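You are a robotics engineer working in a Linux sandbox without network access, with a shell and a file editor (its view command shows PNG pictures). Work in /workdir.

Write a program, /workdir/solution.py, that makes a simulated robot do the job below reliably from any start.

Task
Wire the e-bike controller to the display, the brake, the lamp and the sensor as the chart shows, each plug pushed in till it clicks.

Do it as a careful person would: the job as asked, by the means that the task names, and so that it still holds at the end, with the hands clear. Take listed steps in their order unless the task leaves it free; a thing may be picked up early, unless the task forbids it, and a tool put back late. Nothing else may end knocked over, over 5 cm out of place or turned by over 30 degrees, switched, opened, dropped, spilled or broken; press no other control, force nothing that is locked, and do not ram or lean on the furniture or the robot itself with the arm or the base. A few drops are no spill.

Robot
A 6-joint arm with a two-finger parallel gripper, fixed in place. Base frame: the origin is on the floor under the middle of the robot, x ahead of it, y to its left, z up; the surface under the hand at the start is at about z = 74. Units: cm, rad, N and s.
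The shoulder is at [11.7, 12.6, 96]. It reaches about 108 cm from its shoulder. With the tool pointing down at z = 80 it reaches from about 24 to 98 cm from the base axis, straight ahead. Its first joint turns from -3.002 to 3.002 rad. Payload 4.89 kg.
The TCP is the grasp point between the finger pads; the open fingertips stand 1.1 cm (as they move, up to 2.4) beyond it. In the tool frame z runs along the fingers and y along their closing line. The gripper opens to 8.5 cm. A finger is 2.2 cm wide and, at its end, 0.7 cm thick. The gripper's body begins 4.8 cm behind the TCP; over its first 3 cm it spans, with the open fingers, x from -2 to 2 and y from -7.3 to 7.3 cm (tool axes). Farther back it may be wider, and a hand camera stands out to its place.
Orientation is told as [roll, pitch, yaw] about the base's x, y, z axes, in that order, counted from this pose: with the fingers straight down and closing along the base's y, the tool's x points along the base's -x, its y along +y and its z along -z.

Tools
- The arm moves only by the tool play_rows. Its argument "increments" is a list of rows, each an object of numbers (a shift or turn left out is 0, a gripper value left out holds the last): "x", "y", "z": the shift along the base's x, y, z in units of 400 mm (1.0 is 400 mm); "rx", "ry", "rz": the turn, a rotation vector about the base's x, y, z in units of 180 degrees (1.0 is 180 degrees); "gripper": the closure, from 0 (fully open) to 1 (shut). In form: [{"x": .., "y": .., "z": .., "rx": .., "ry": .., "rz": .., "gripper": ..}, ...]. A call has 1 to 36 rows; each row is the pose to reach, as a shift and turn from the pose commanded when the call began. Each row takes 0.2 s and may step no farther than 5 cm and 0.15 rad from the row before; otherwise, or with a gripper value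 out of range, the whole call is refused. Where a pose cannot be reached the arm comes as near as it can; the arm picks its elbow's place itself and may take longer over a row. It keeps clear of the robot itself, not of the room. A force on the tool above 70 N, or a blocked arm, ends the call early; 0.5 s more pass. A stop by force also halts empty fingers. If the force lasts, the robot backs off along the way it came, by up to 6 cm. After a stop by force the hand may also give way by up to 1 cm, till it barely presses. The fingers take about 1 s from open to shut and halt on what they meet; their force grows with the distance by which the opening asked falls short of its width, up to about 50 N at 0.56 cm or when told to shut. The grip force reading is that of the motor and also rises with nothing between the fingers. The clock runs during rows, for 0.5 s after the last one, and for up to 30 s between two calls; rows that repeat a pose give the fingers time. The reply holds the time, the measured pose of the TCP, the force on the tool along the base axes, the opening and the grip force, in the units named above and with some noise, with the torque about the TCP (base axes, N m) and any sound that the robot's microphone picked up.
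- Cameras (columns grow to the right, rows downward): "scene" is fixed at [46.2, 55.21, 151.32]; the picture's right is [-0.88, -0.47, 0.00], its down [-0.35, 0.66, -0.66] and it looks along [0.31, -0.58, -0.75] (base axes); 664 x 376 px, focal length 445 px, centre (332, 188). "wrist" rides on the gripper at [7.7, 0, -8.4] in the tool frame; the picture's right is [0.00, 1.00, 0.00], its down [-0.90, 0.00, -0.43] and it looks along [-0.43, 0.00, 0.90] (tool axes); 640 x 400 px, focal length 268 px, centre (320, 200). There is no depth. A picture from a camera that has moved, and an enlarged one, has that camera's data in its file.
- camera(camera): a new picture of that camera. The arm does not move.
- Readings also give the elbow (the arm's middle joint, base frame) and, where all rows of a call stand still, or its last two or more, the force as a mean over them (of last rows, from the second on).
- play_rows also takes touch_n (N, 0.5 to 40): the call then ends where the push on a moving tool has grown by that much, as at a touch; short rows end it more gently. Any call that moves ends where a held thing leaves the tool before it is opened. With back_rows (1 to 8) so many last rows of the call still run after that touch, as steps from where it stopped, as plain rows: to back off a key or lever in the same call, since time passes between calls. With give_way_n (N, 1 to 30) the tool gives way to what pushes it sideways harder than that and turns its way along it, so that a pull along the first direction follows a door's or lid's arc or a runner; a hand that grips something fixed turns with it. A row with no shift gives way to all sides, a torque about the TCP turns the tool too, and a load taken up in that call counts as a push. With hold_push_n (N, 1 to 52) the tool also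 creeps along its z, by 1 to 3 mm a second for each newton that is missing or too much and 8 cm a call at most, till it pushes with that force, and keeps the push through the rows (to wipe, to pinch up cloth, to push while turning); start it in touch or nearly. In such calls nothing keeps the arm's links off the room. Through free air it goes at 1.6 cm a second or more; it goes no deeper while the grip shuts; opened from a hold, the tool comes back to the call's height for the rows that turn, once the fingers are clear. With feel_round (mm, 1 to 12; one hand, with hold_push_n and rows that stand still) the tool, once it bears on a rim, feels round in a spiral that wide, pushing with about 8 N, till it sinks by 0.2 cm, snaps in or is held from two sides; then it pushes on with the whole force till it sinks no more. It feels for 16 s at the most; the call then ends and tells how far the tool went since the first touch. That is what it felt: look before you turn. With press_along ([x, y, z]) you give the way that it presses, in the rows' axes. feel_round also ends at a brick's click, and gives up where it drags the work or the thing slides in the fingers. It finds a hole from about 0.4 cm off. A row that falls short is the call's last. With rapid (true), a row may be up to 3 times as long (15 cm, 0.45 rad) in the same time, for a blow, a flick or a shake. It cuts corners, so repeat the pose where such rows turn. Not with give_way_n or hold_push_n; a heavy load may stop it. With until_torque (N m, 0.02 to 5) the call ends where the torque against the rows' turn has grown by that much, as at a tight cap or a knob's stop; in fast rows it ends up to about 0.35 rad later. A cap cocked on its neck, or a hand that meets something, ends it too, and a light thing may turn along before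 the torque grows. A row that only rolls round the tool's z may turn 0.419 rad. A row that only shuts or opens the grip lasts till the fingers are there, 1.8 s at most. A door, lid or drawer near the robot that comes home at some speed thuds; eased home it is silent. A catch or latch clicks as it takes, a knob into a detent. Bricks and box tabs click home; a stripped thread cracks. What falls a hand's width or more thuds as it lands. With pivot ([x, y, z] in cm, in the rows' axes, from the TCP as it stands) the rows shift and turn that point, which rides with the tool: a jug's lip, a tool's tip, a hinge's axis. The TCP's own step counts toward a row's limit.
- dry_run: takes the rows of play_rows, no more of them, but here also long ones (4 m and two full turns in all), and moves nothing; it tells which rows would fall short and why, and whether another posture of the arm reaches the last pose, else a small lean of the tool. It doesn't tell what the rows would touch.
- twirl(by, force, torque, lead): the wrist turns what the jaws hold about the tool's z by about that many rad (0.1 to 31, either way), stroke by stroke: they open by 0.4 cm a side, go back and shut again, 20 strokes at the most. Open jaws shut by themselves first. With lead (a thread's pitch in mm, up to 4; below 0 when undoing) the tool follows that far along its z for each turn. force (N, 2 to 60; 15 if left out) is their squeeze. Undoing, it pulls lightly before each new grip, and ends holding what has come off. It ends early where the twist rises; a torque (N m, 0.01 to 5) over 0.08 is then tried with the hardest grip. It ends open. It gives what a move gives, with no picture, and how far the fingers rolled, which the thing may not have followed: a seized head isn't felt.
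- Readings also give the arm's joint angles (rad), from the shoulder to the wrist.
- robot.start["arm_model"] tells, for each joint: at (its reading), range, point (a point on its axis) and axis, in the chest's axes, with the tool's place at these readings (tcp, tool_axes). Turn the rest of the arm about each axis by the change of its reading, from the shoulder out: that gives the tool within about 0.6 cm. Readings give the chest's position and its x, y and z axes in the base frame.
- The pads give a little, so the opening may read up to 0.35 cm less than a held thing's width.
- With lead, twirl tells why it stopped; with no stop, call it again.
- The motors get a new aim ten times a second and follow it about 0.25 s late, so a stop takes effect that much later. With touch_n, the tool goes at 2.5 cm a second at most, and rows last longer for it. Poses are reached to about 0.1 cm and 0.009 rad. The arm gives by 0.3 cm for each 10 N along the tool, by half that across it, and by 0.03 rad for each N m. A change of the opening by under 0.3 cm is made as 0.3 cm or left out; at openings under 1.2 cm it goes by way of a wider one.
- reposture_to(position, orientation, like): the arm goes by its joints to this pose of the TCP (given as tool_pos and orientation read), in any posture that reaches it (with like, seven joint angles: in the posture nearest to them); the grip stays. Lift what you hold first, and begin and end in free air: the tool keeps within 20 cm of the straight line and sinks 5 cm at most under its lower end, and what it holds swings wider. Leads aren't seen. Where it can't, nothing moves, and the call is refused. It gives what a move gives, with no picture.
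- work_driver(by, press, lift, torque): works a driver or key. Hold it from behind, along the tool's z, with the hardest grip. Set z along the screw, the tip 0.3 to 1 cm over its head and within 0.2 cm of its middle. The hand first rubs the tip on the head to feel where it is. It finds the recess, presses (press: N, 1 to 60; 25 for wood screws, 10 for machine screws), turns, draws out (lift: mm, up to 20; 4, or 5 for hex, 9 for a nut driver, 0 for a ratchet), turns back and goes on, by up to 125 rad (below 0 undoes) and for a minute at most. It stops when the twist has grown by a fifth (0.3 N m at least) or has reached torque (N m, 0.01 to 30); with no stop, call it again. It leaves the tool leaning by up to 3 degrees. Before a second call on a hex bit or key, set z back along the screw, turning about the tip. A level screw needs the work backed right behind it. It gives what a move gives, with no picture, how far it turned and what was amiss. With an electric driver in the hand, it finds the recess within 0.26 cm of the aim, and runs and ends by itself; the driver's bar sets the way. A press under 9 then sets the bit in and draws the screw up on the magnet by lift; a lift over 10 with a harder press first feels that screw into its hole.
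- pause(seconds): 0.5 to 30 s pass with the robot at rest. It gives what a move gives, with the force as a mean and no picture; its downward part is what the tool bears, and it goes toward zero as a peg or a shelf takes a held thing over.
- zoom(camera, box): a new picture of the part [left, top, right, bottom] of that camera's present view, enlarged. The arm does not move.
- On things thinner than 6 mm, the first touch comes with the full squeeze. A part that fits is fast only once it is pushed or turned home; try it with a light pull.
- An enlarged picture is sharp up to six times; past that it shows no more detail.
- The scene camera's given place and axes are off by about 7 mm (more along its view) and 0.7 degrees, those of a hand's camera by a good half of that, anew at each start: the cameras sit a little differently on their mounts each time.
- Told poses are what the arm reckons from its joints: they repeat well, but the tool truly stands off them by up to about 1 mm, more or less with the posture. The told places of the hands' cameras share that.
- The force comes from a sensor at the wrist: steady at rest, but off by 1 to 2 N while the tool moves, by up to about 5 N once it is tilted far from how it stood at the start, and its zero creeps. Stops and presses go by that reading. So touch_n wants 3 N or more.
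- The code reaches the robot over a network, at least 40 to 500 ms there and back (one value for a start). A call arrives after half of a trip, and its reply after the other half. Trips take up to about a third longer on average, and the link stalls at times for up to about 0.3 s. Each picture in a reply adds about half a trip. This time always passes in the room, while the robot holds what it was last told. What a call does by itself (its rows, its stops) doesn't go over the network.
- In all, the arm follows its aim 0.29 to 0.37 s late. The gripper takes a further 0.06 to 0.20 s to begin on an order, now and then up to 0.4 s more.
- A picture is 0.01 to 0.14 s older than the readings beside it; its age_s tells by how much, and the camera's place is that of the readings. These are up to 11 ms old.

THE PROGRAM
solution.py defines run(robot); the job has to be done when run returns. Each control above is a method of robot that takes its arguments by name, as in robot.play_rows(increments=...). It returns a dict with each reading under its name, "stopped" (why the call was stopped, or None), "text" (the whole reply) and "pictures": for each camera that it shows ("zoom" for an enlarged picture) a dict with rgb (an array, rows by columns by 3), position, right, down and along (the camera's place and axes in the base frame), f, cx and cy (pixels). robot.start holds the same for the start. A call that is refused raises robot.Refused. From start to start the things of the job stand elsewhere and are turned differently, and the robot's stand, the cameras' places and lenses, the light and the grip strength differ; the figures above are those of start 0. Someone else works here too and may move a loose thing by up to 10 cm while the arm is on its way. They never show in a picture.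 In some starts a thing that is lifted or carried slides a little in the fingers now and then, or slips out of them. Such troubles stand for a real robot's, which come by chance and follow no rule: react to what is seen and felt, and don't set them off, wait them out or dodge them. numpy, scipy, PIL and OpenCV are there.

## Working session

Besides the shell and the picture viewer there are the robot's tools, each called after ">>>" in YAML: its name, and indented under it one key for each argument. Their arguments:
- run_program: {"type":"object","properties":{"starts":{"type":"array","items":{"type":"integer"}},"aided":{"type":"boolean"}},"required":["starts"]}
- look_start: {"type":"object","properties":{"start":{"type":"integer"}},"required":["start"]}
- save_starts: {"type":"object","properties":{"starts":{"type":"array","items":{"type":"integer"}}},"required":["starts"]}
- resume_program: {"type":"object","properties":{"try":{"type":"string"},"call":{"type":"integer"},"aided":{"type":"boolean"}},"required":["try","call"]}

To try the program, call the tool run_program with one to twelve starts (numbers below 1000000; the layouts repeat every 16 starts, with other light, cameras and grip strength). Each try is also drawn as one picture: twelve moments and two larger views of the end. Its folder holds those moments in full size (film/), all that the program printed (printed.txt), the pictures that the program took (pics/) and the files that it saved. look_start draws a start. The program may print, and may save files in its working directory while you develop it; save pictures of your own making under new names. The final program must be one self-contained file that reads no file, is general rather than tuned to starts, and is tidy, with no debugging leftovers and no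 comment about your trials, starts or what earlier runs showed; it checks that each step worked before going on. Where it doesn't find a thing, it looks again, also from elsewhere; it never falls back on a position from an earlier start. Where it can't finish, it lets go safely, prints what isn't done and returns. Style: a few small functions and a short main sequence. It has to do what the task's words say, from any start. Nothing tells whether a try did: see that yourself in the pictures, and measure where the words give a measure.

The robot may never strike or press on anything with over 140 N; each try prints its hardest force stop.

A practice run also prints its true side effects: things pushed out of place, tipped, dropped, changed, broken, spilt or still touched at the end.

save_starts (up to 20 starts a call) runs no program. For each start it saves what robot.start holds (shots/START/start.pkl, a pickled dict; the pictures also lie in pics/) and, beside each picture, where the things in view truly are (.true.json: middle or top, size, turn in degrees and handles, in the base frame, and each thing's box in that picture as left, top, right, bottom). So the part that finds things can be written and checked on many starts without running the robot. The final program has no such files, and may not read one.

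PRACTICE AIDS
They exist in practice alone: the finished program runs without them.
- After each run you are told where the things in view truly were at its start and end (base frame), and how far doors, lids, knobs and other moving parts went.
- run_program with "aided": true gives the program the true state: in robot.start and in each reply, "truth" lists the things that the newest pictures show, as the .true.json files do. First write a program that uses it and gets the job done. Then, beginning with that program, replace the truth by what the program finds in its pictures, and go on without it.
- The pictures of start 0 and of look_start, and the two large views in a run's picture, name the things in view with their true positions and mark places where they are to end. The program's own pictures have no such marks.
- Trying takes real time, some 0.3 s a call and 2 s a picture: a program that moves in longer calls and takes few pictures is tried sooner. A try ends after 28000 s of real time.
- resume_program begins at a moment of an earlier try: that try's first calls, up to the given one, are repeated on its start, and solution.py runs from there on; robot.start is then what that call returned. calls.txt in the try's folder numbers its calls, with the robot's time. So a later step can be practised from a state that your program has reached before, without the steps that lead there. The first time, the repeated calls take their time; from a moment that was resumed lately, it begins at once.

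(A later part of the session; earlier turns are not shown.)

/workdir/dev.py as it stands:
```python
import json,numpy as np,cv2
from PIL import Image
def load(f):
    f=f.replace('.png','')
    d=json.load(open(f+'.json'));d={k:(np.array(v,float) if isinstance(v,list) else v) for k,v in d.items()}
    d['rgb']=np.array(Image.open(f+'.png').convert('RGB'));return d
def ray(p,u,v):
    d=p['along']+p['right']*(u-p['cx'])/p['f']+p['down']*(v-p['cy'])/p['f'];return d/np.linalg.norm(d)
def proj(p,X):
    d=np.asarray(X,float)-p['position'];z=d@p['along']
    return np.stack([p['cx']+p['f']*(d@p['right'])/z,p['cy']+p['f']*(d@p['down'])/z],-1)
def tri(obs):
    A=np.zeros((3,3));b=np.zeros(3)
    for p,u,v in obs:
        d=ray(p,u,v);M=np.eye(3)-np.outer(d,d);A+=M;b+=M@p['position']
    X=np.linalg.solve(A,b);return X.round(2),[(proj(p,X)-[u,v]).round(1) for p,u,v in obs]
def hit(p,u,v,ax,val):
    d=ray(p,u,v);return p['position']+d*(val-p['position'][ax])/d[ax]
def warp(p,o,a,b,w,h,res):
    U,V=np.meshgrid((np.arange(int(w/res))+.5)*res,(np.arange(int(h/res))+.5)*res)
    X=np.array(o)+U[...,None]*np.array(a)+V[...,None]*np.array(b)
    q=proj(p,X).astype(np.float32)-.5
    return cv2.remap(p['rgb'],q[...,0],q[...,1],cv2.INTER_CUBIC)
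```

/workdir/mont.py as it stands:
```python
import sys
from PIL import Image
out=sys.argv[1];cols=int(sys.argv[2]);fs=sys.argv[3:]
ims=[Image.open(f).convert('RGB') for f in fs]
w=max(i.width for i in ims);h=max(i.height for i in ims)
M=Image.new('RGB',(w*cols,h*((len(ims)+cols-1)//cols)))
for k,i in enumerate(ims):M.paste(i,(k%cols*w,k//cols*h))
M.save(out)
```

```bash
cd /workdir; cat > core.py <<'E'
from collections import namedtuple
from itertools import product

import cv2
import numpy as np
from scipy.optimize import least_squares
from scipy.spatial.transform import Rotation

X, Y, Z = np.eye(3)
TABLE = 74.0
SOCKET_HEIGHT, SOCKET_PITCH, RING, HOLE = 2.8, 4.5, 0.95, 0.36
HALF_WIDTH, HALF_LENGTH, PIN = 0.65, 1.4, 1.0
COLOURS = {"red": (170, 20, 20), "green": (25, 110, 25), "yellow": (220, 160, 15), "blue": (20, 45, 140)}
TILT = 0.45
FINGERTIP = np.array([0, 0, -2.38])

Pose = namedtuple("Pose", "pos rot")


class Trouble(Exception):
    pass


def turn(yaw=0.0, tilt=0.0, roll=0.0):
    return Rotation.from_euler("xyz", [roll, -tilt, yaw])


def heading(rot):
    return rot.as_euler("xyz")[2]


def place(pose, points):
    return pose.pos + np.asarray(points) @ pose.rot.as_matrix().T


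class View:
    def __init__(self, picture, mount_error):
        self.picture = picture
        told = np.column_stack([picture[axis] for axis in ("right", "down", "along")])
        self.eye = picture["position"] + told @ mount_error[:3]
        self.axes = told @ Rotation.from_rotvec(mount_error[3:]).as_matrix()
        self.rgb = picture["rgb"]

    def pixel(self, points):
        local = (points - self.eye) @ self.axes
        return local[..., :2] / local[..., 2:] * self.picture["f"] + (self.picture["cx"], self.picture["cy"])

    def scale(self, point):
        return self.picture["f"] / ((point - self.eye) @ self.axes[:, 2])

    def sample(self, image, points):
        uv = (self.pixel(points) - 0.5).astype(np.float32)
        return cv2.remap(image.astype(np.float32), uv[..., 0], uv[..., 1], cv2.INTER_LINEAR)

    def masks(self):
        r, g, b = cv2.split(cv2.GaussianBlur(self.rgb.astype(np.float32), (0, 0), 0.8))
        return {"red": r > 2.3 * g + 8, "green": g > 1.25 * np.maximum(r, b) + 5,
                "yellow": (g > 3.2 * b + 14) & (g > 0.5 * r) & (g < r), "blue": b > 1.35 * np.maximum(r, g) + 5}


class Hand:
    def __init__(self, robot):
        self.robot, self.reading, self.mount_error = robot, robot.start, np.zeros(6)

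    @property
    def pose(self):
        return Pose(np.array(self.reading["tool_pos"]), Rotation.from_euler("xyz", self.reading["orientation"]))

    def move(self, pos=None, rot=None, opening=None, step=4.0, rest=1, **options):
        shift = np.zeros(3) if pos is None else pos - self.pose.pos
        swing = np.zeros(3) if rot is None else (rot * self.pose.rot.inv()).as_rotvec()
        count = int(max(np.linalg.norm(shift) / step, np.linalg.norm(swing) / 0.12)) + 1
        grip = {} if opening is None else {"gripper": max(0.0, 1 - opening / 8.5)}
        parts = np.minimum(np.arange(1, count + rest + 1) / count, 1)
        rows = [dict(zip(("x", "y", "z", "rx", "ry", "rz"), part * np.r_[shift / 40, swing / np.pi]), **grip)
                for part in parts]
        self.reading = self.robot.play_rows(increments=rows, **options)
        return not self.reading["stopped"]

    def look(self, point=None, width=None):
        if point is None:
            return View(self.robot.camera(camera="wrist")["pictures"]["wrist"], self.mount_error)
        start = self.robot.start
        camera = View(start["pictures"]["wrist"], self.mount_error)
        home = Pose(np.array(start["tool_pos"]), Rotation.from_euler("xyz", start["orientation"]))
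        point = place(home, self.pose.rot.inv().apply(point - self.pose.pos))
        size = np.array(camera.rgb.shape[1::-1])
        half = size * np.clip(width * camera.scale(point) / size[0], 1 / 6, 1) / 2
        middle = np.clip(camera.pixel(point), half, size - half)
        box = [int(edge) for edge in (*(middle - half), *(middle + half))]
        return View(self.robot.zoom(camera="wrist", box=box)["pictures"]["zoom"], self.mount_error)

    def look_from(self, point, rot, distance, width):
        self.move(point + distance * rot.apply(Z), rot)
        return self.look(point, width)


def grid(middle, across, down, half_width, half_height, step):
    u, v = (np.arange(-round(h / step), round(h / step) + 1) * step for h in (half_width, half_height))
    return middle + u[None, :, None] * across + v[:, None, None] * down


def match(image, template):
    rows, columns = (size // 2 for size in template.shape[:2])
    score = cv2.matchTemplate(image, template.astype(np.float32), cv2.TM_CCOEFF_NORMED)
    return np.pad(score, ((rows, rows), (columns, columns)))


def peak(score):
    return np.unravel_index(score.argmax(), score.shape)


def ring_row(middle):
    return middle + np.outer([1.5, 0.5, -0.5, -1.5], SOCKET_PITCH * Y)


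def find_controller(hand):
    face = grid(np.zeros(3), Y, X, 8.2, 1.0, 0.2)
    template = np.full(face.shape, (30.0, 22, 15))
    for ring, colour in zip(ring_row(np.zeros(3)), COLOURS.values()):
        template[np.linalg.norm(face - ring, axis=-1) < RING] = 0.55 * np.array(colour)
    for x, y in ((62, 0), (55, 22), (55, -22), (45, 0)):
        hand.move(np.array([x, y, TABLE + 28]), turn(tilt=0.5), opening=8.5)
        view = hand.look()
        points = grid(np.array([x + 24, y, TABLE + SOCKET_HEIGHT]), Y, X, 45, 28, 0.2)
        score = match(np.sqrt(view.sample(view.rgb, points)), cv2.blur(np.sqrt(template), (3, 3)))
        if score.max() > 0.6:
            return points[peak(score)]
    raise Trouble("the controller was not found")


def find_ring(view, guess, across, upward, step=0.02):
    margin = RING + 0.25
    points = grid(guess, Y, -Z, across + margin, upward + margin, step)
    patch = np.sqrt(view.sample(view.rgb, points))
    contrast = np.linalg.norm(patch - np.percentile(patch, 35, axis=(0, 1)), axis=-1).astype(np.float32)
    radius = np.linalg.norm(grid(np.zeros(3), Y, Z, margin, margin, step), axis=-1)
    score = match(contrast, np.clip(np.minimum(RING - radius, radius - HOLE) / 0.1 + 0.5, 0, 1))
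    return points[peak(score)] if score.max() > 0.65 else None


def calibrate(hand, middle):
    sightings = []
    for rot, distance in ((turn(0, 0.5), 20), (turn(0.6, 0.5), 12), (turn(0, 0.15), 12), (turn(-0.6, 0.5), 12),
                          (turn(0, 0.7, 0.4), 12), (turn(0, 0.7, -0.4), 12), (turn(0, 0.5), 11)):
        view = hand.look_from(middle, rot, distance, 22)
        for index, guess in enumerate(ring_row(middle)):
            ring = find_ring(view, guess, 1.3, 1.0)
            if ring is not None:
                sightings.append((view.picture, index, view.pixel(ring)))

    def misfit(unknown):
        rings = unknown[6:].reshape(4, 3)
        return np.concatenate([(View(picture, unknown[:6]).pixel(rings[index]) - pixel) / picture["f"] * 1000
                               for picture, index, pixel in sightings])

    fit = least_squares(misfit, np.r_[np.zeros(6), ring_row(middle).ravel()], loss="soft_l1", x_scale="jac")
    hand.mount_error = fit.x[:6]
    print("CAL", len(sightings), fit.x[:6].round(4), fit.x[6:].reshape(4, 3).round(2).tolist(), np.abs(fit.fun).mean().round(2), np.abs(fit.fun).max().round(2))  # DEV
    return fit.x[6:].reshape(4, 3)


def find_devices(hand, middle):
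    found = []
    for offset in (31, 19, -19, -31):
        guess = middle + offset * Y
        view = hand.look_from(guess, turn(0, 0.6), 13, 16)
        found.append(find_ring(view, guess, 5, 0.3, 0.04))
        print("DEV", found[-1].round(2), (found[-1] - middle).round(2))  # DEV
    return found


ANGLES = np.arange(8) * np.pi / 4 + np.pi / 8
BODY = np.array([(x, np.cos(a), np.sin(a)) for x in (-1, 1) for a in ANGLES]) * (
    HALF_LENGTH, *[HALF_WIDTH / np.cos(np.pi / 8)] * 2)
DIRECTIONS = np.array([(np.cos(a), np.sin(a)) for a in np.linspace(0, 2 * np.pi, 48, endpoint=False)]).T


def disc(diameter):
    return cv2.getStructuringElement(cv2.MORPH_ELLIPSE, (int(diameter) | 1,) * 2)


def spot_plugs(view, mask, middle, face):
    step = 0.15
    points = grid(middle, Y, X, 30, 17, step)
    plan = view.sample(mask, points) * (points[..., 0] < face + 2)
    dark = (view.sample(view.rgb, points).max(axis=-1) < 50) * (1 - plan)
    kernel = grid(np.zeros(3), Y, X, 3.6, 3.6, step)
    yaws, scores = np.radians(np.arange(0, 360, 10)), []
    for yaw in yaws:
        along, across, _ = np.moveaxis(kernel @ turn(yaw).as_matrix(), -1, 0)
        def share(image, back, front, inner, outer):
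            zone = (back < along) & (along < front) & (inner <= abs(across)) & (abs(across) < outer)
            return cv2.filter2D(image, -1, zone / zone.sum())
        body = share(plan, -1.3, 1.3, 0, 0.55)
        scores.append((body > 0.7) * (body - share(plan, -1.3, 1.3, 0.9, 1.3) + 0.5 * share(dark, -2.3, -1.7, 0, 0.3)
                                      + 0.5 * share(plan, -3.5, -2.7, 0, 0.3) - 0.5 * share(plan, 2.0, 3.0, 0, 0.5)))
    best, plugs = np.max(scores, axis=0), []
    while best.max() > 0.7:
        at = peak(best)
        plugs.append((Pose(points[at], turn(yaws[np.argmax([score[at] for score in scores])])), best[at]))
        best[np.linalg.norm(points - points[at], axis=-1) < 1.8] = 0
    return plugs


def outline(view, mask, plug, slack):
    scale = view.scale(plug.pos)
    gate = np.zeros(mask.shape, np.uint8)
    cv2.fillConvexPoly(gate, cv2.convexHull(view.pixel(place(plug, BODY)).astype(np.int32)), 1)
    mask = mask.astype(np.uint8)
    thick = cv2.morphologyEx(mask, cv2.MORPH_OPEN, disc(0.65 * scale))
    _, labels = cv2.connectedComponents(thick)
    chosen = np.isin(labels, labels[(thick & cv2.dilate(gate, disc(slack * scale))) > 0]).astype(np.uint8)
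    return cv2.dilate(chosen, disc(0.4 * scale)) & mask


def fit_plug(view, mask, plug, freedom, slack=0.5):
    blob = outline(view, mask, plug, slack)
    if not blob.any():
        return None, np.inf
    seen = ((cv2.convexHull(cv2.findNonZero(blob))[:, 0] + 0.5) @ DIRECTIONS).max(axis=0) + 0.25

    def moved(change):
        change = change * freedom
        return Pose(place(plug, change[:3]), plug.rot * turn(*change[3:]))

    def misfit(change):
        return ((view.pixel(place(moved(change), BODY)) @ DIRECTIONS).max(axis=0) - seen) / view.scale(plug.pos)

    fit = least_squares(lambda change: np.r_[misfit(change), 0.005 * change], np.zeros(6), loss="soft_l1", f_scale=0.02)
    return moved(fit.x), np.abs(fit.fun).mean()


ON_TABLE = np.array([1, 1, 0, 1, 0, 0])
IN_HAND = np.array([1, 1, 1, 0, 1, 0])
E
cat > t_main.py <<'E'
def truth_near(robot_reply,c,pos):
    T=[t for t in robot_reply.get('truth',[]) if t['name']==c+' plug']
    if not T: return None
    t=min(T,key=lambda t:np.linalg.norm(np.array(t['centre'])-pos));return t['centre'],t['yaw']+90,t['tilt']
class Spy:
    def __init__(s,r): s.r=r;s.start=r.start;s.Refused=r.Refused;s.last=r.start
    def __getattr__(s,n):
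        f=getattr(s.r,n)
        def g(**k):
            x=f(**k)
            if x.get('truth'): s.last=x
            return x
        return g
def run(robot):
    import pickle
    robot=Spy(robot);log=[]
    hand=Hand(robot)
    rings=calibrate(hand,find_controller(hand));middle=rings.mean(0)
    dv=find_devices(hand,middle)
    face=middle[0];table=middle[2]-SOCKET_HEIGHT
    hand.move(hand.pose.pos+[-5,0,8])
    found=[]
    for side in (-1,1):
        hand.move(np.array([face-13,middle[1]+17*side,table+26]),turn())
        c=np.array([face-13,middle[1]+17*side,table+.65])
        view=hand.look(c,54);M=view.masks()
        log.append(('survey',view.picture,robot.last.get('truth'),c))
        for col in (['red','green'] if side>0 else ['blue','yellow']):
            for p,s in spot_plugs(view,M[col],c,face):
                q,e=fit_plug(view,M[col],p,ON_TABLE)
                print('S',col,round(s,2),q.pos.round(2),round(np.degrees(heading(q.rot))),round(e,3),truth_near(robot.last,col,q.pos))
                if q.pos[0]<face-4: found.append((col,q))
    found=[found[0],found[-1]]
    for (col,p),sock in zip(found,[dict(zip(COLOURS,rings))[f[0]] for f in found]):
        rot=turn(heading(p.rot),TILT)
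        def grasp(p): return place(p,[0.05,0,-0.02])-rot.apply(FINGERTIP)
        hand.move(grasp(p)+7*Z,rot,opening=2.7)
        view=hand.look(p.pos,10);M=view.masks()
        log.append(('close',view.picture,robot.last.get('truth'),col,p))
        for fr in (np.array([1,1,1,1,1,0]),ON_TABLE):
            q,e=fit_plug(view,M[col],p,fr)
            print('C',col,q.pos.round(2),np.degrees(q.rot.as_euler('xyz')).round(1),round(e,3),truth_near(robot.last,col,q.pos))
        rot=turn(heading(q.rot),TILT)
        print(hand.move(grasp(q),rot,step=.5,touch_n=5))
        hand.move(opening=0,rest=3)
        print(hand.reading['opening'],hand.reading['wrist_force'],hand.reading['gripper_force'])
        def inhand(tag):
            h=hand.pose;g=Pose(place(h,FINGERTIP),h.rot*turn(0,-TILT))
            view=hand.look(g.pos,6);M=view.masks()
            log.append(('hand',view.picture,robot.last.get('truth'),col,g))
            q,e=fit_plug(view,M[col],g,IN_HAND)
            print('H',tag,col,g.rot.inv().apply(q.pos-g.pos).round(2),q.pos.round(2),np.degrees(q.rot.as_euler('xyz')).round(1),round(e,3),truth_near(robot.last,col,q.pos))
        inhand('table')
        hand.move(hand.pose.pos+5*Z)
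        if np.linalg.norm(q.pos-sock)<25:
            rot=turn(0,TILT);g=lambda pos:pos-rot.apply(FINGERTIP)
            hand.move(g(sock+[-6,0,3]),rot)
            hand.move(g(sock+[-6,0,0.05]),rot)
            inhand('front')
            view=hand.look(sock,8);log.append(('sock',view.picture,None,col,sock))
            r=find_ring(view,sock,.6,.6);print('ring',None if r is None else (r-sock).round(2))
            hand.move(g(sock+[-3,0,0.05]),rot)
            hand.move(hand.pose.pos+3*X,step=.15,touch_n=30)
            print('push',hand.reading.get('heard'),(place(hand.pose,FINGERTIP)-sock).round(2),hand.reading['stopped'][:30])
        else:
            inhand('air')
            hand.move(hand.pose.pos-4.9*Z)
        hand.move(opening=2.7,rest=3)
        hand.move(hand.pose.pos+[-2,0,7])
    pickle.dump((hand.mount_error,rings,dv,[tuple(tuple(x) if isinstance(x,Pose) else x for x in l) for l in log]),open('log.pkl','wb'))
E
cat core.py t_main.py > solution.py
```

```text
(no output)
```

>>> run_program:
  starts: [0,12,6]
  aided: true

```text
start 0: the program crashed; ended at 49 s after 34 calls; force stops 0; side effects: eh blue a is still touched; picture: runs/006_start0/film.png
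truly, at the start (base frame, cm): green lead middle [66.6, 20.5, 74.3]; green plug middle [73.6, 3.4, 74.6], turned -100.0 degrees; green plug middle [78.8, 34.3, 74.6], turned -100.0 degrees; red lead middle [71.4, 19.9, 74.3]; red plug middle [75.8, 8.5, 74.6], turned -103.0 degrees; red plug middle [80.3, 28.3, 74.6], turned -103.0 degrees; blue lead middle [74.1, -17.0, 74.3]; blue plug middle [75.3, -4.8, 74.6], turned -62.0 degrees; blue plug middle [85.0, -22.7, 74.6], turned -61.0 degrees; yellow lead middle [67.0, -13.9, 74.3]; yellow plug middle [81.8, -2.9, 74.6], turned -111.0 degrees; yellow plug middle [70.4, -32.0, 74.6], turned -111.0 degrees
truly, at the end (base frame, cm): green lead middle [66.6, 20.5, 74.3]; green plug middle [73.6, 3.4, 74.6], turned -100.0 degrees; green plug middle [78.8, 34.3, 74.6], turned -100.0 degrees; red lead middle [71.4, 19.9, 74.3]; red plug middle [75.8, 8.5, 74.6], turned -103.0 degrees; red plug middle [80.3, 28.3, 74.6], turned -103.0 degrees; blue lead middle [74.1, -17.0, 74.3]; blue plug middle [75.3, -4.9, 74.7], turned -62.0 degrees; blue plug middle [85.0, -22.7, 74.7], turned -61.0 degrees; yellow lead middle [67.0, -13.9, 74.3]; yellow plug middle [81.8, -2.9, 74.6], turned -111.0 degrees; wiring chart middle [108.9, 8.8, 87.3], turned -90.0 degrees
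CAL 28 [-0.2329 -0.0896  0.2301  0.0011  0.0079 -0.011 ] [[86.37, 8.71, 76.69], [86.42, 4.23, 76.71], [86.46, -0.26, 76.74], [86.51, -4.73, 76.76]] 0.29 1.19
DEV [86.44 33.47 76.73] [ 0.   31.48  0.  ]
DEV [86.44 20.95 76.73] [ 0.   18.96  0.  ]
DEV [ 86.44 -17.01  76.77] [  0.   -19.     0.04]
DEV [ 86.44 -29.45  76.81] [  0.   -31.44   0.08]
S blue 1.83 [ 85.24 -22.46  74.58] 23 0.146 ([85.0, -22.7, 74.6], 29.0, 90)
S blue 1.82 [75.32 -4.71 74.58] 29 0.139 ([75.3, -4.8, 74.6], 28.0, 90)
S yellow 1.97 [ 70.73 -32.07  74.58] -24 0.098 ([70.4, -32.0, 74.6], -21.0, 90)
S yellow 1.96 [81.82 -2.82 74.58] -20 0.06 ([81.8, -2.9, 74.6], -21.0, 90)
S red 1.95 [80.31 28.35 74.58] -9 0.078 ([80.3, 28.3, 74.6], -13.0, 90)
S red 1.9 [76.    8.59 74.58] -13 0.075 ([75.8, 8.5, 74.6], -13.0, 90)
S red 1.32 [88.04  8.62 74.58] 85 0.365 ([75.8, 8.5, 74.6], -13.0, 90)
S green 1.85 [78.82 34.31 74.58] 0 0.137 ([78.8, 34.3, 74.6], -10.0, 90)
S green 1.84 [73.91  3.41 74.58] -16 0.137 ([73.6, 3.4, 74.6], -10.0, 90)
C blue [75.64 -4.62 74.38] [ 0.  17.6 29.3] 0.03 ([75.3, -4.8, 74.6], 28.0, 90)
C blue [75.68 -4.62 74.58] [ 0.   0.  28.2] 0.135 ([75.3, -4.8, 74.6], 28.0, 90)
True
1.27 [0.6, 0.6, 0.9] 49.8
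Traceback (most recent call last):
  File "solution.py", line 288, in run
    inhand('table')
    ~~~~~~^^^^^^^^^
  File "solution.py", line 287, in inhand
    print('H',tag,col,g.rot.inv().apply(q.pos-g.pos).round(2),q.pos.round(2),np.degrees(q.rot.as_euler('xyz')).round(1),round(e,3),truth_near(robot.last,col,q.pos))
                                        ^^^^^
AttributeError: 'NoneType' object has no attribute 'pos'

start 12: the program crashed; ended at 60 s after 34 calls; force stops 0; side effects: eh blue b is still touched; picture: runs/006_start12/film.png
truly, at the start (base frame, cm): green lead middle [73.3, 1.3, 74.3]; green plug middle [86.6, -11.4, 74.6], turned -75.0 degrees; green plug middle [78.8, 18.9, 74.6], turned -75.0 degrees; red lead middle [78.3, 10.9, 74.3]; red plug middle [80.8, -1.1, 74.6], turned -112.0 degrees; red plug middle [88.4, 17.8, 74.6], turned -112.0 degrees; blue lead middle [80.0, -29.4, 74.3]; blue plug middle [91.0, -24.8, 74.6], turned -126.0 degrees; blue plug middle [80.3, -41.6, 74.7], turned -123.0 degrees; yellow lead middle [79.7, -35.8, 74.4]; yellow plug middle [88.0, -19.6, 74.6], turned -86.0 degrees; yellow plug middle [90.7, -50.8, 74.6], turned -87.0 degrees
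truly, at the end (base frame, cm): green lead middle [73.3, 1.3, 74.3]; green plug middle [86.6, -11.4, 74.6], turned -75.0 degrees; green plug middle [78.8, 18.9, 74.6], turned -75.0 degrees; red lead middle [78.3, 10.9, 74.3]; red plug middle [80.8, -1.1, 74.6], turned -112.0 degrees; red plug middle [88.4, 17.8, 74.6], turned -112.0 degrees; blue lead middle [80.0, -29.4, 74.3]; blue plug middle [91.0, -24.8, 74.6], turned -126.0 degrees; blue plug middle [80.3, -41.6, 74.7], turned -123.0 degrees; yellow lead middle [79.7, -35.8, 74.4]; yellow plug middle [88.0, -19.7, 74.7], turned -86.0 degrees; yellow plug middle [90.7, -50.8, 74.6], turned -87.0 degrees
CAL 24 [ 0.2797 -0.1498 -0.2391  0.0036 -0.0013 -0.003 ] [[91.5, -6.16, 76.81], [91.5, -10.66, 76.82], [91.51, -15.16, 76.82], [91.52, -19.67, 76.83]] 0.41 1.31
DEV [91.51 18.61 76.78] [ 0.   31.52 -0.04]
DEV [91.51  6.09 76.82] [ 0. 19.  0.]
DEV [ 91.51 -31.91  76.82] [  0. -19.   0.]
DEV [ 91.51 -44.43  76.86] [  0.   -31.52   0.04]
S blue 1.8 [ 80.65 -41.63  74.67] -35 0.147 ([80.3, -41.6, 74.7], -33.0, 88)
S blue 1.78 [ 91.36 -24.69  74.67] -31 0.142 ([91.0, -24.8, 74.6], -36.0, 90)
S yellow 1.99 [ 91.06 -50.71  74.67] -4 0.138 ([90.7, -50.8, 74.6], 3.0, 90)
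S yellow 1.91 [ 88.33 -19.5   74.67] 5 0.064 ([88.0, -19.6, 74.6], 4.0, 90)
S red 1.95 [88.51 17.87 74.67] -18 0.057 ([88.4, 17.8, 74.6], -22.0, 90)
S red 1.88 [80.95 -0.99 74.67] -22 0.093 ([80.8, -1.1, 74.6], -22.0, 90)
S red 1.34 [92.98 -6.8  74.67] 91 0.365 ([80.8, -1.1, 74.6], -22.0, 90)
S green 1.8 [ 86.88 -11.3   74.67] 2 0.143 ([86.6, -11.4, 74.6], 15.0, 90)
S green 1.72 [78.94 19.03 74.67] 21 0.143 ([78.8, 18.9, 74.6], 15.0, 90)
C blue [ 80.73 -41.68  74.59] [  0.   19.4 -33.8] 0.033 ([80.3, -41.6, 74.7], -33.0, 88)
C blue [ 80.85 -41.76  74.67] [  0.    0.  -33.1] 0.144 ([80.3, -41.6, 74.7], -33.0, 88)
True
1.28 [-1.4, 0.2, -0.1] 49.9
Traceback (most recent call last):
  File "solution.py", line 288, in run
    inhand('table')
    ~~~~~~^^^^^^^^^
  File "solution.py", line 287, in inhand
    print('H',tag,col,g.rot.inv().apply(q.pos-g.pos).round(2),q.pos.round(2),np.degrees(q.rot.as_euler('xyz')).round(1),round(e,3),truth_near(robot.last,col,q.pos))
                                        ^^^^^
AttributeError: 'NoneType' object has no attribute 'pos'

start 6: the program crashed; ended at 90 s after 48 calls; force stops 0; side effects: eh green b is still touched; picture: runs/006_start6/film.png
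truly, at the start (base frame, cm): green lead middle [58.7, 8.7, 74.1]; green plug middle [63.6, -9.0, 74.6], turned -106.0 degrees; green plug middle [72.5, 21.0, 74.6], turned -107.0 degrees; red lead middle [66.3, 1.3, 74.3]; red plug middle [76.7, -5.2, 74.6], turned -66.0 degrees; red plug middle [68.4, 13.3, 74.6], turned -66.0 degrees; blue lead middle [60.7, -22.8, 74.3]; blue plug middle [68.4, -13.2, 74.6], turned -95.0 degrees; blue plug middle [66.6, -33.4, 74.7], turned -95.0 degrees; yellow lead middle [66.1, -31.3, 74.3]; yellow plug middle [78.7, -17.8, 74.6], turned -101.0 degrees; yellow plug middle [72.7, -48.6, 74.6], turned -101.0 degrees
truly, at the end (base frame, cm): green lead middle [58.7, 8.7, 74.1]; green plug middle [63.6, -9.0, 74.6], turned -106.0 degrees; green plug middle [72.5, 21.0, 74.6], turned -106.0 degrees; red lead middle [66.3, 1.3, 74.3]; red plug middle [76.7, -5.2, 74.6], turned -66.0 degrees; red plug middle [68.4, 13.3, 74.6], turned -66.0 degrees; blue lead middle [67.0, -26.6, 75.2]; blue plug middle [80.0, -19.8, 76.8], turned -90.0 degrees; blue plug middle [65.6, -38.0, 74.7], turned -122.0 degrees; yellow lead middle [66.1, -31.3, 74.3]; yellow plug middle [78.7, -17.8, 74.6], turned -101.0 degrees; yellow plug middle [72.7, -48.6, 74.6], turned -101.0 degrees
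CAL 27 [ 1.7230e-01 -5.4540e-01  1.0388e+00  2.7000e-03  3.5000e-03 -1.0000e-04] [[81.44, -6.41, 76.79], [81.42, -10.88, 76.81], [81.38, -15.35, 76.84], [81.37, -19.8, 76.85]] 0.55 2.29
DEV [81.4  18.33 76.86] [ 0.   31.44  0.04]
DEV [81.4   5.89 76.82] [ 0. 19.  0.]
DEV [ 81.4  -32.11  76.82] [  0. -19.   0.]
DEV [ 81.4  -44.55  76.78] [  0.   -31.44  -0.04]
S blue 1.91 [ 68.44 -13.36  74.67] 7 0.126 ([68.4, -13.2, 74.6], -5.0, 90)
S blue 1.78 [ 66.63 -33.48  74.67] -10 0.119 ([66.6, -33.4, 74.7], -5.0, 88)
S yellow 1.95 [ 78.75 -18.    74.67] -9 0.067 ([78.7, -17.8, 74.6], -11.0, 90)
S yellow 1.95 [ 72.73 -48.55  74.67] -15 0.112 ([72.7, -48.6, 74.6], -11.0, 90)
S yellow 1.27 [ 83.01 -14.28  74.67] 49 0.368 ([78.7, -17.8, 74.6], -11.0, 90)
S red 1.87 [76.75 -5.22 74.67] 19 0.101 ([76.7, -5.2, 74.6], 24.0, 90)
S red 1.79 [68.51 13.21 74.67] 26 0.103 ([68.4, 13.3, 74.6], 24.0, 90)
S red 1.31 [82.84 -6.64 74.67] 90 0.377 ([76.7, -5.2, 74.6], 24.0, 90)
S green 1.82 [63.66 -9.06 74.67] -25 0.129 ([63.6, -9.0, 74.6], -16.0, 90)
S green 1.77 [72.53 20.75 74.67] -8 0.137 ([72.5, 21.0, 74.6], -17.0, 90)
C blue [ 69.12 -13.19  74.02] [-0.  14.5 -2.3] 0.031 ([68.4, -13.2, 74.6], -5.0, 90)
C blue [ 68.76 -13.24  74.67] [ 0.   0.  -2.6] 0.141 ([68.4, -13.2, 74.6], -5.0, 90)
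True
1.28 [0.0, -0.3, 0.8] 43.5
H table blue [ 0.45 -0.06 -0.41] [ 69.2  -13.34  74.23] [-0.  23.3 -2.6] 0.199 ([68.4, -13.2, 74.6], -3.0, 90)
H front blue [ 0.48 -0.02 -0.4 ] [ 75.84 -19.81  76.44] [-0.1 23.5  0.1] 0.213 ([75.0, -19.7, 76.9], 0.0, 90)
ring [ 0.   -0.04 -0.1 ]
push snap [-0.96 -0.01 -0.02] stopped in row 22: the force o
C green [73.16 20.73 74.12] [  0.   14.7 -14.6] 0.029 ([72.5, 21.0, 74.6], -17.0, 90)
C green [72.88 20.76 74.67] [  0.    0.  -15.3] 0.138 ([72.5, 21.0, 74.6], -17.0, 90)
True
1.28 [0.2, 0.1, 1.0] 43.6
Traceback (most recent call last):
  File "solution.py", line 288, in run
    inhand('table')
    ~~~~~~^^^^^^^^^
  File "solution.py", line 287, in inhand
    print('H',tag,col,g.rot.inv().apply(q.pos-g.pos).round(2),q.pos.round(2),np.degrees(q.rot.as_euler('xyz')).round(1),round(e,3),truth_near(robot.last,col,q.pos))
                                        ^^^^^
AttributeError: 'NoneType' object has no attribute 'pos'
```

```bash
cd /workdir; ls runs/006_start6/pics | grep png | tr '\n' ' '; python mont.py m.png 2 $(ls runs/006_start0/pics/*.png | tail -n 2) $(ls runs/006_start6/pics/*.png | tail -n 6)
```

```text
000_scene.png 000_wrist.png 002_wrist.png 005_zoom.png 007_zoom.png 010_zoom.png 012_zoom.png 015_zoom.png 017_zoom.png 020_zoom.png 022_zoom.png 025_zoom.png 027_zoom.png 030_zoom.png 033_zoom.png 037_zoom.png 039_zoom.png 044_zoom.png 049_zoom.png 050_zoom.png 058_zoom.png 062_zoom.png 
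```

View /workdir/m.png

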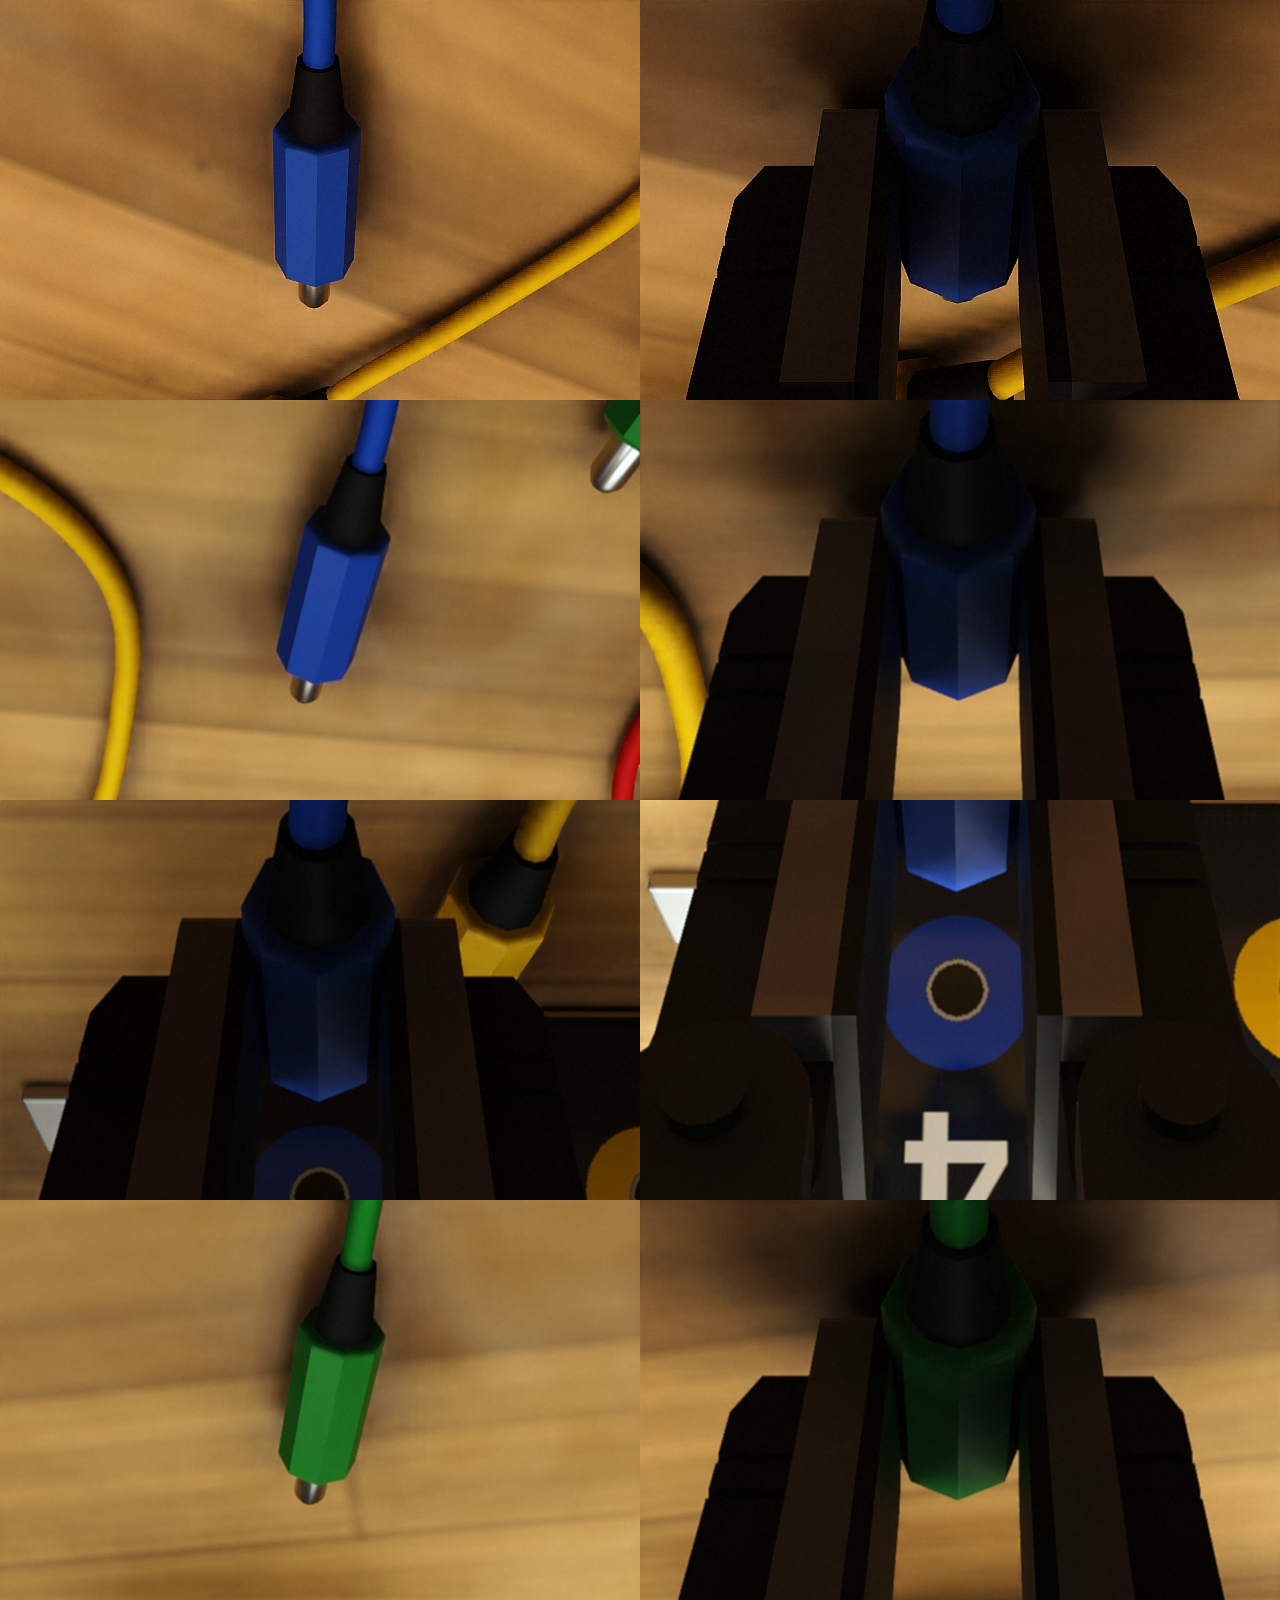

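```bash
cd /workdir
python - <<'E'
from core import *
import dev,glob
fs=[(sorted(glob.glob('runs/006_start0/pics/*.png'))[-1],'blue'),(sorted(glob.glob('runs/006_start12/pics/*.png'))[-1],'blue'),('runs/006_start6/pics/049_zoom.png','blue'),('runs/006_start6/pics/062_zoom.png','green')]
out=[]
for f,c in fs:
    p=dev.load(f);im=cv2.GaussianBlur(p['rgb'].astype(np.float32),(0,0),1.5)
    print(c,[im[y,318].round().astype(int).tolist() for y in range(10,300,30)])
    r,g,b=cv2.split(im)
    m={'blue':b>1.3*np.maximum(r,g)+2,'green':g>1.25*np.maximum(r,b)+2}[c]
    out.append(np.vstack([(255*(p['rgb'][:,170:470]/255)**.45).astype(np.uint8),np.dstack([m[:,170:470]*255]*3).astype(np.uint8)]))
cv2.imwrite('m.png',np.hstack(out)[...,::-1])
# shape, from the side-on close view of the earlier run
z=dev.load('runs/002_start0/pics/009_zoom.png')
v=View(z,np.zeros(6));pts=grid(np.array([73.6,3.4,74.65]),turn(np.radians(-10)).apply(X),turn(np.radians(-10)).apply(Y),3.2,1.2,0.01)
E
```

```text
blue [[8, 18, 57], [4, 4, 3], [9, 8, 6], [9, 7, 6], [5, 5, 4], [9, 15, 37], [9, 12, 22], [13, 14, 23], [17, 19, 31], [18, 25, 52]]
blue [[7, 17, 55], [5, 12, 37], [4, 4, 3], [3, 3, 3], [4, 3, 3], [6, 10, 25], [2, 4, 14], [4, 6, 14], [14, 16, 29], [22, 31, 66]]
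blue [[12, 27, 79], [11, 22, 61], [10, 11, 10], [11, 12, 11], [12, 13, 12], [3, 6, 15], [13, 18, 35], [15, 19, 32], [19, 24, 40], [21, 30, 63]]
green [[14, 59, 18], [11, 47, 14], [14, 14, 13], [14, 14, 14], [14, 14, 13], [5, 20, 4], [10, 24, 11], [14, 26, 14], [22, 38, 23], [30, 63, 30]]
```

View /workdir/m.png

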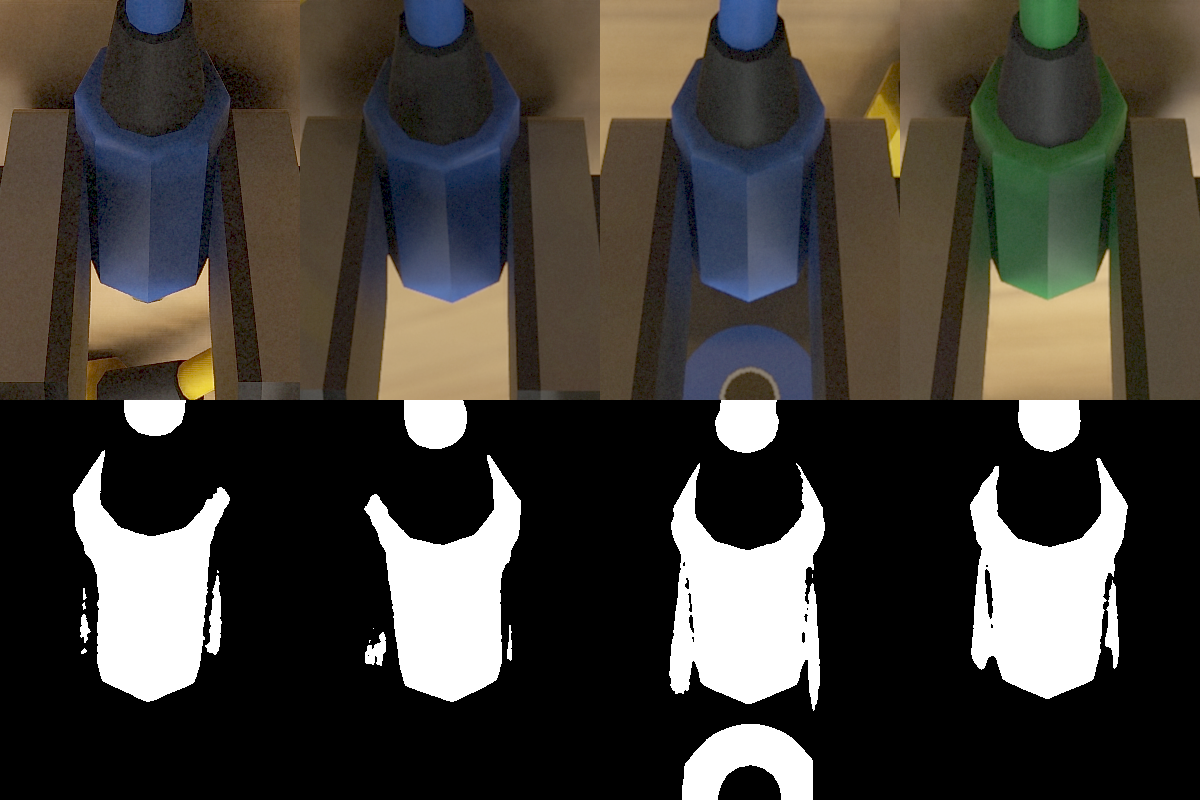

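```bash
cd /workdir; python - <<'E'
from core import *
import dev,glob
def masks(v):
    r,g,b=cv2.split(cv2.GaussianBlur(v.rgb.astype(np.float32),(0,0),1.2))
    return {'blue':b>1.3*np.maximum(r,g)+2,'green':g>1.25*np.maximum(r,b)+2}
L=lambda s:sorted(glob.glob(f'runs/006_start{s}/pics/*.png'))
cal={0:[-0.2329,-0.0896,0.2301,0.0011,0.0079,-0.011],12:[0.2797,-0.1498,-0.2391,0.0036,-0.0013,-0.003],6:[.1723,-.5454,1.0388,.0027,.0035,-.0001]}
for s,fs,c,pos,yaw in [(0,L(0)[-2:],'blue',[75.3,-4.8,74.65],28),(12,L(12)[-2:],'blue',[80.3,-41.6,74.7],-33),(6,[L(6)[-6],L(6)[-5]],'blue',[68.4,-13.2,74.65],-4),(6,L(6)[-2:],'green',[72.5,21,74.65],-16)]:
    P=Pose(np.array(pos),turn(np.radians(yaw)));res=[]
    for f in fs:
        v=View(dev.load(f),np.array(cal[s]));m=masks(v)[c]
        pts=grid(place(P,[0,0,.5]),P.rot.apply(Y),P.rot.apply(X),1.2,3.6,0.01)
        pl=v.sample(m,pts)>.5
        body=pl[380:440].mean(0)>.5;idx=np.where(body)[0];mid=(idx[0]+idx[-1])//2
        col=pl[:,mid-4:mid+5].mean(1)>.5
        e=np.where(np.diff(col.astype(int)))[0]
        res.append([(v.eye,pts[i,mid]) for i in e[-3:]])
        print(s,c,'edges',(e/100-3.6).round(2),'width',(idx[-1]-idx[0])/100,'lat',mid/100-1.2)
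    for (e1,p1),(e2,p2) in zip(*res):
        e1,p1,e2,p2=[P.rot.inv().apply(x-P.pos)[[0,2]] for x in (e1,p1,e2,p2)]
        t=np.linalg.solve(np.column_stack([p1-e1,e2-p2]),e2-e1);print('   ',(e1+t[0]*(p1-e1)).round(2))
E
```

```text
0 blue edges [-2.69 -1.5   1.39] width 1.19 lat -0.010000000000000009
0 blue edges [-3.48 -3.07 -1.71  1.34] width 0.92 lat -0.08999999999999986
    [-2.33 -0.03]
    [-1.31  0.26]
    [1.43 0.46]
12 blue edges [-3.53 -2.52 -1.34  1.54] width 1.23 lat 0.19999999999999996
12 blue edges [-3.33 -2.74 -1.39  1.52] width 1.31 lat 0.10000000000000009
    [-2.32  0.21]
    [-1.3   0.44]
    [1.56 0.48]
6 blue edges [-2.7  -1.52  1.36] width 1.19 lat -0.1499999999999999
6 blue edges [-3.07 -1.68  1.39] width 1.33 lat -0.08999999999999986
    [-2.43  0.1 ]
    [-1.41  0.36]
    [1.34 0.52]
6 green edges [-2.61 -1.42  1.48] width 1.18 lat -0.20999999999999996
6 green edges [-3.03 -1.63  1.49] width 1.32 lat -0.1299999999999999
    [-2.29  0.04]
    [-1.27  0.31]
    [1.47 0.51]
```

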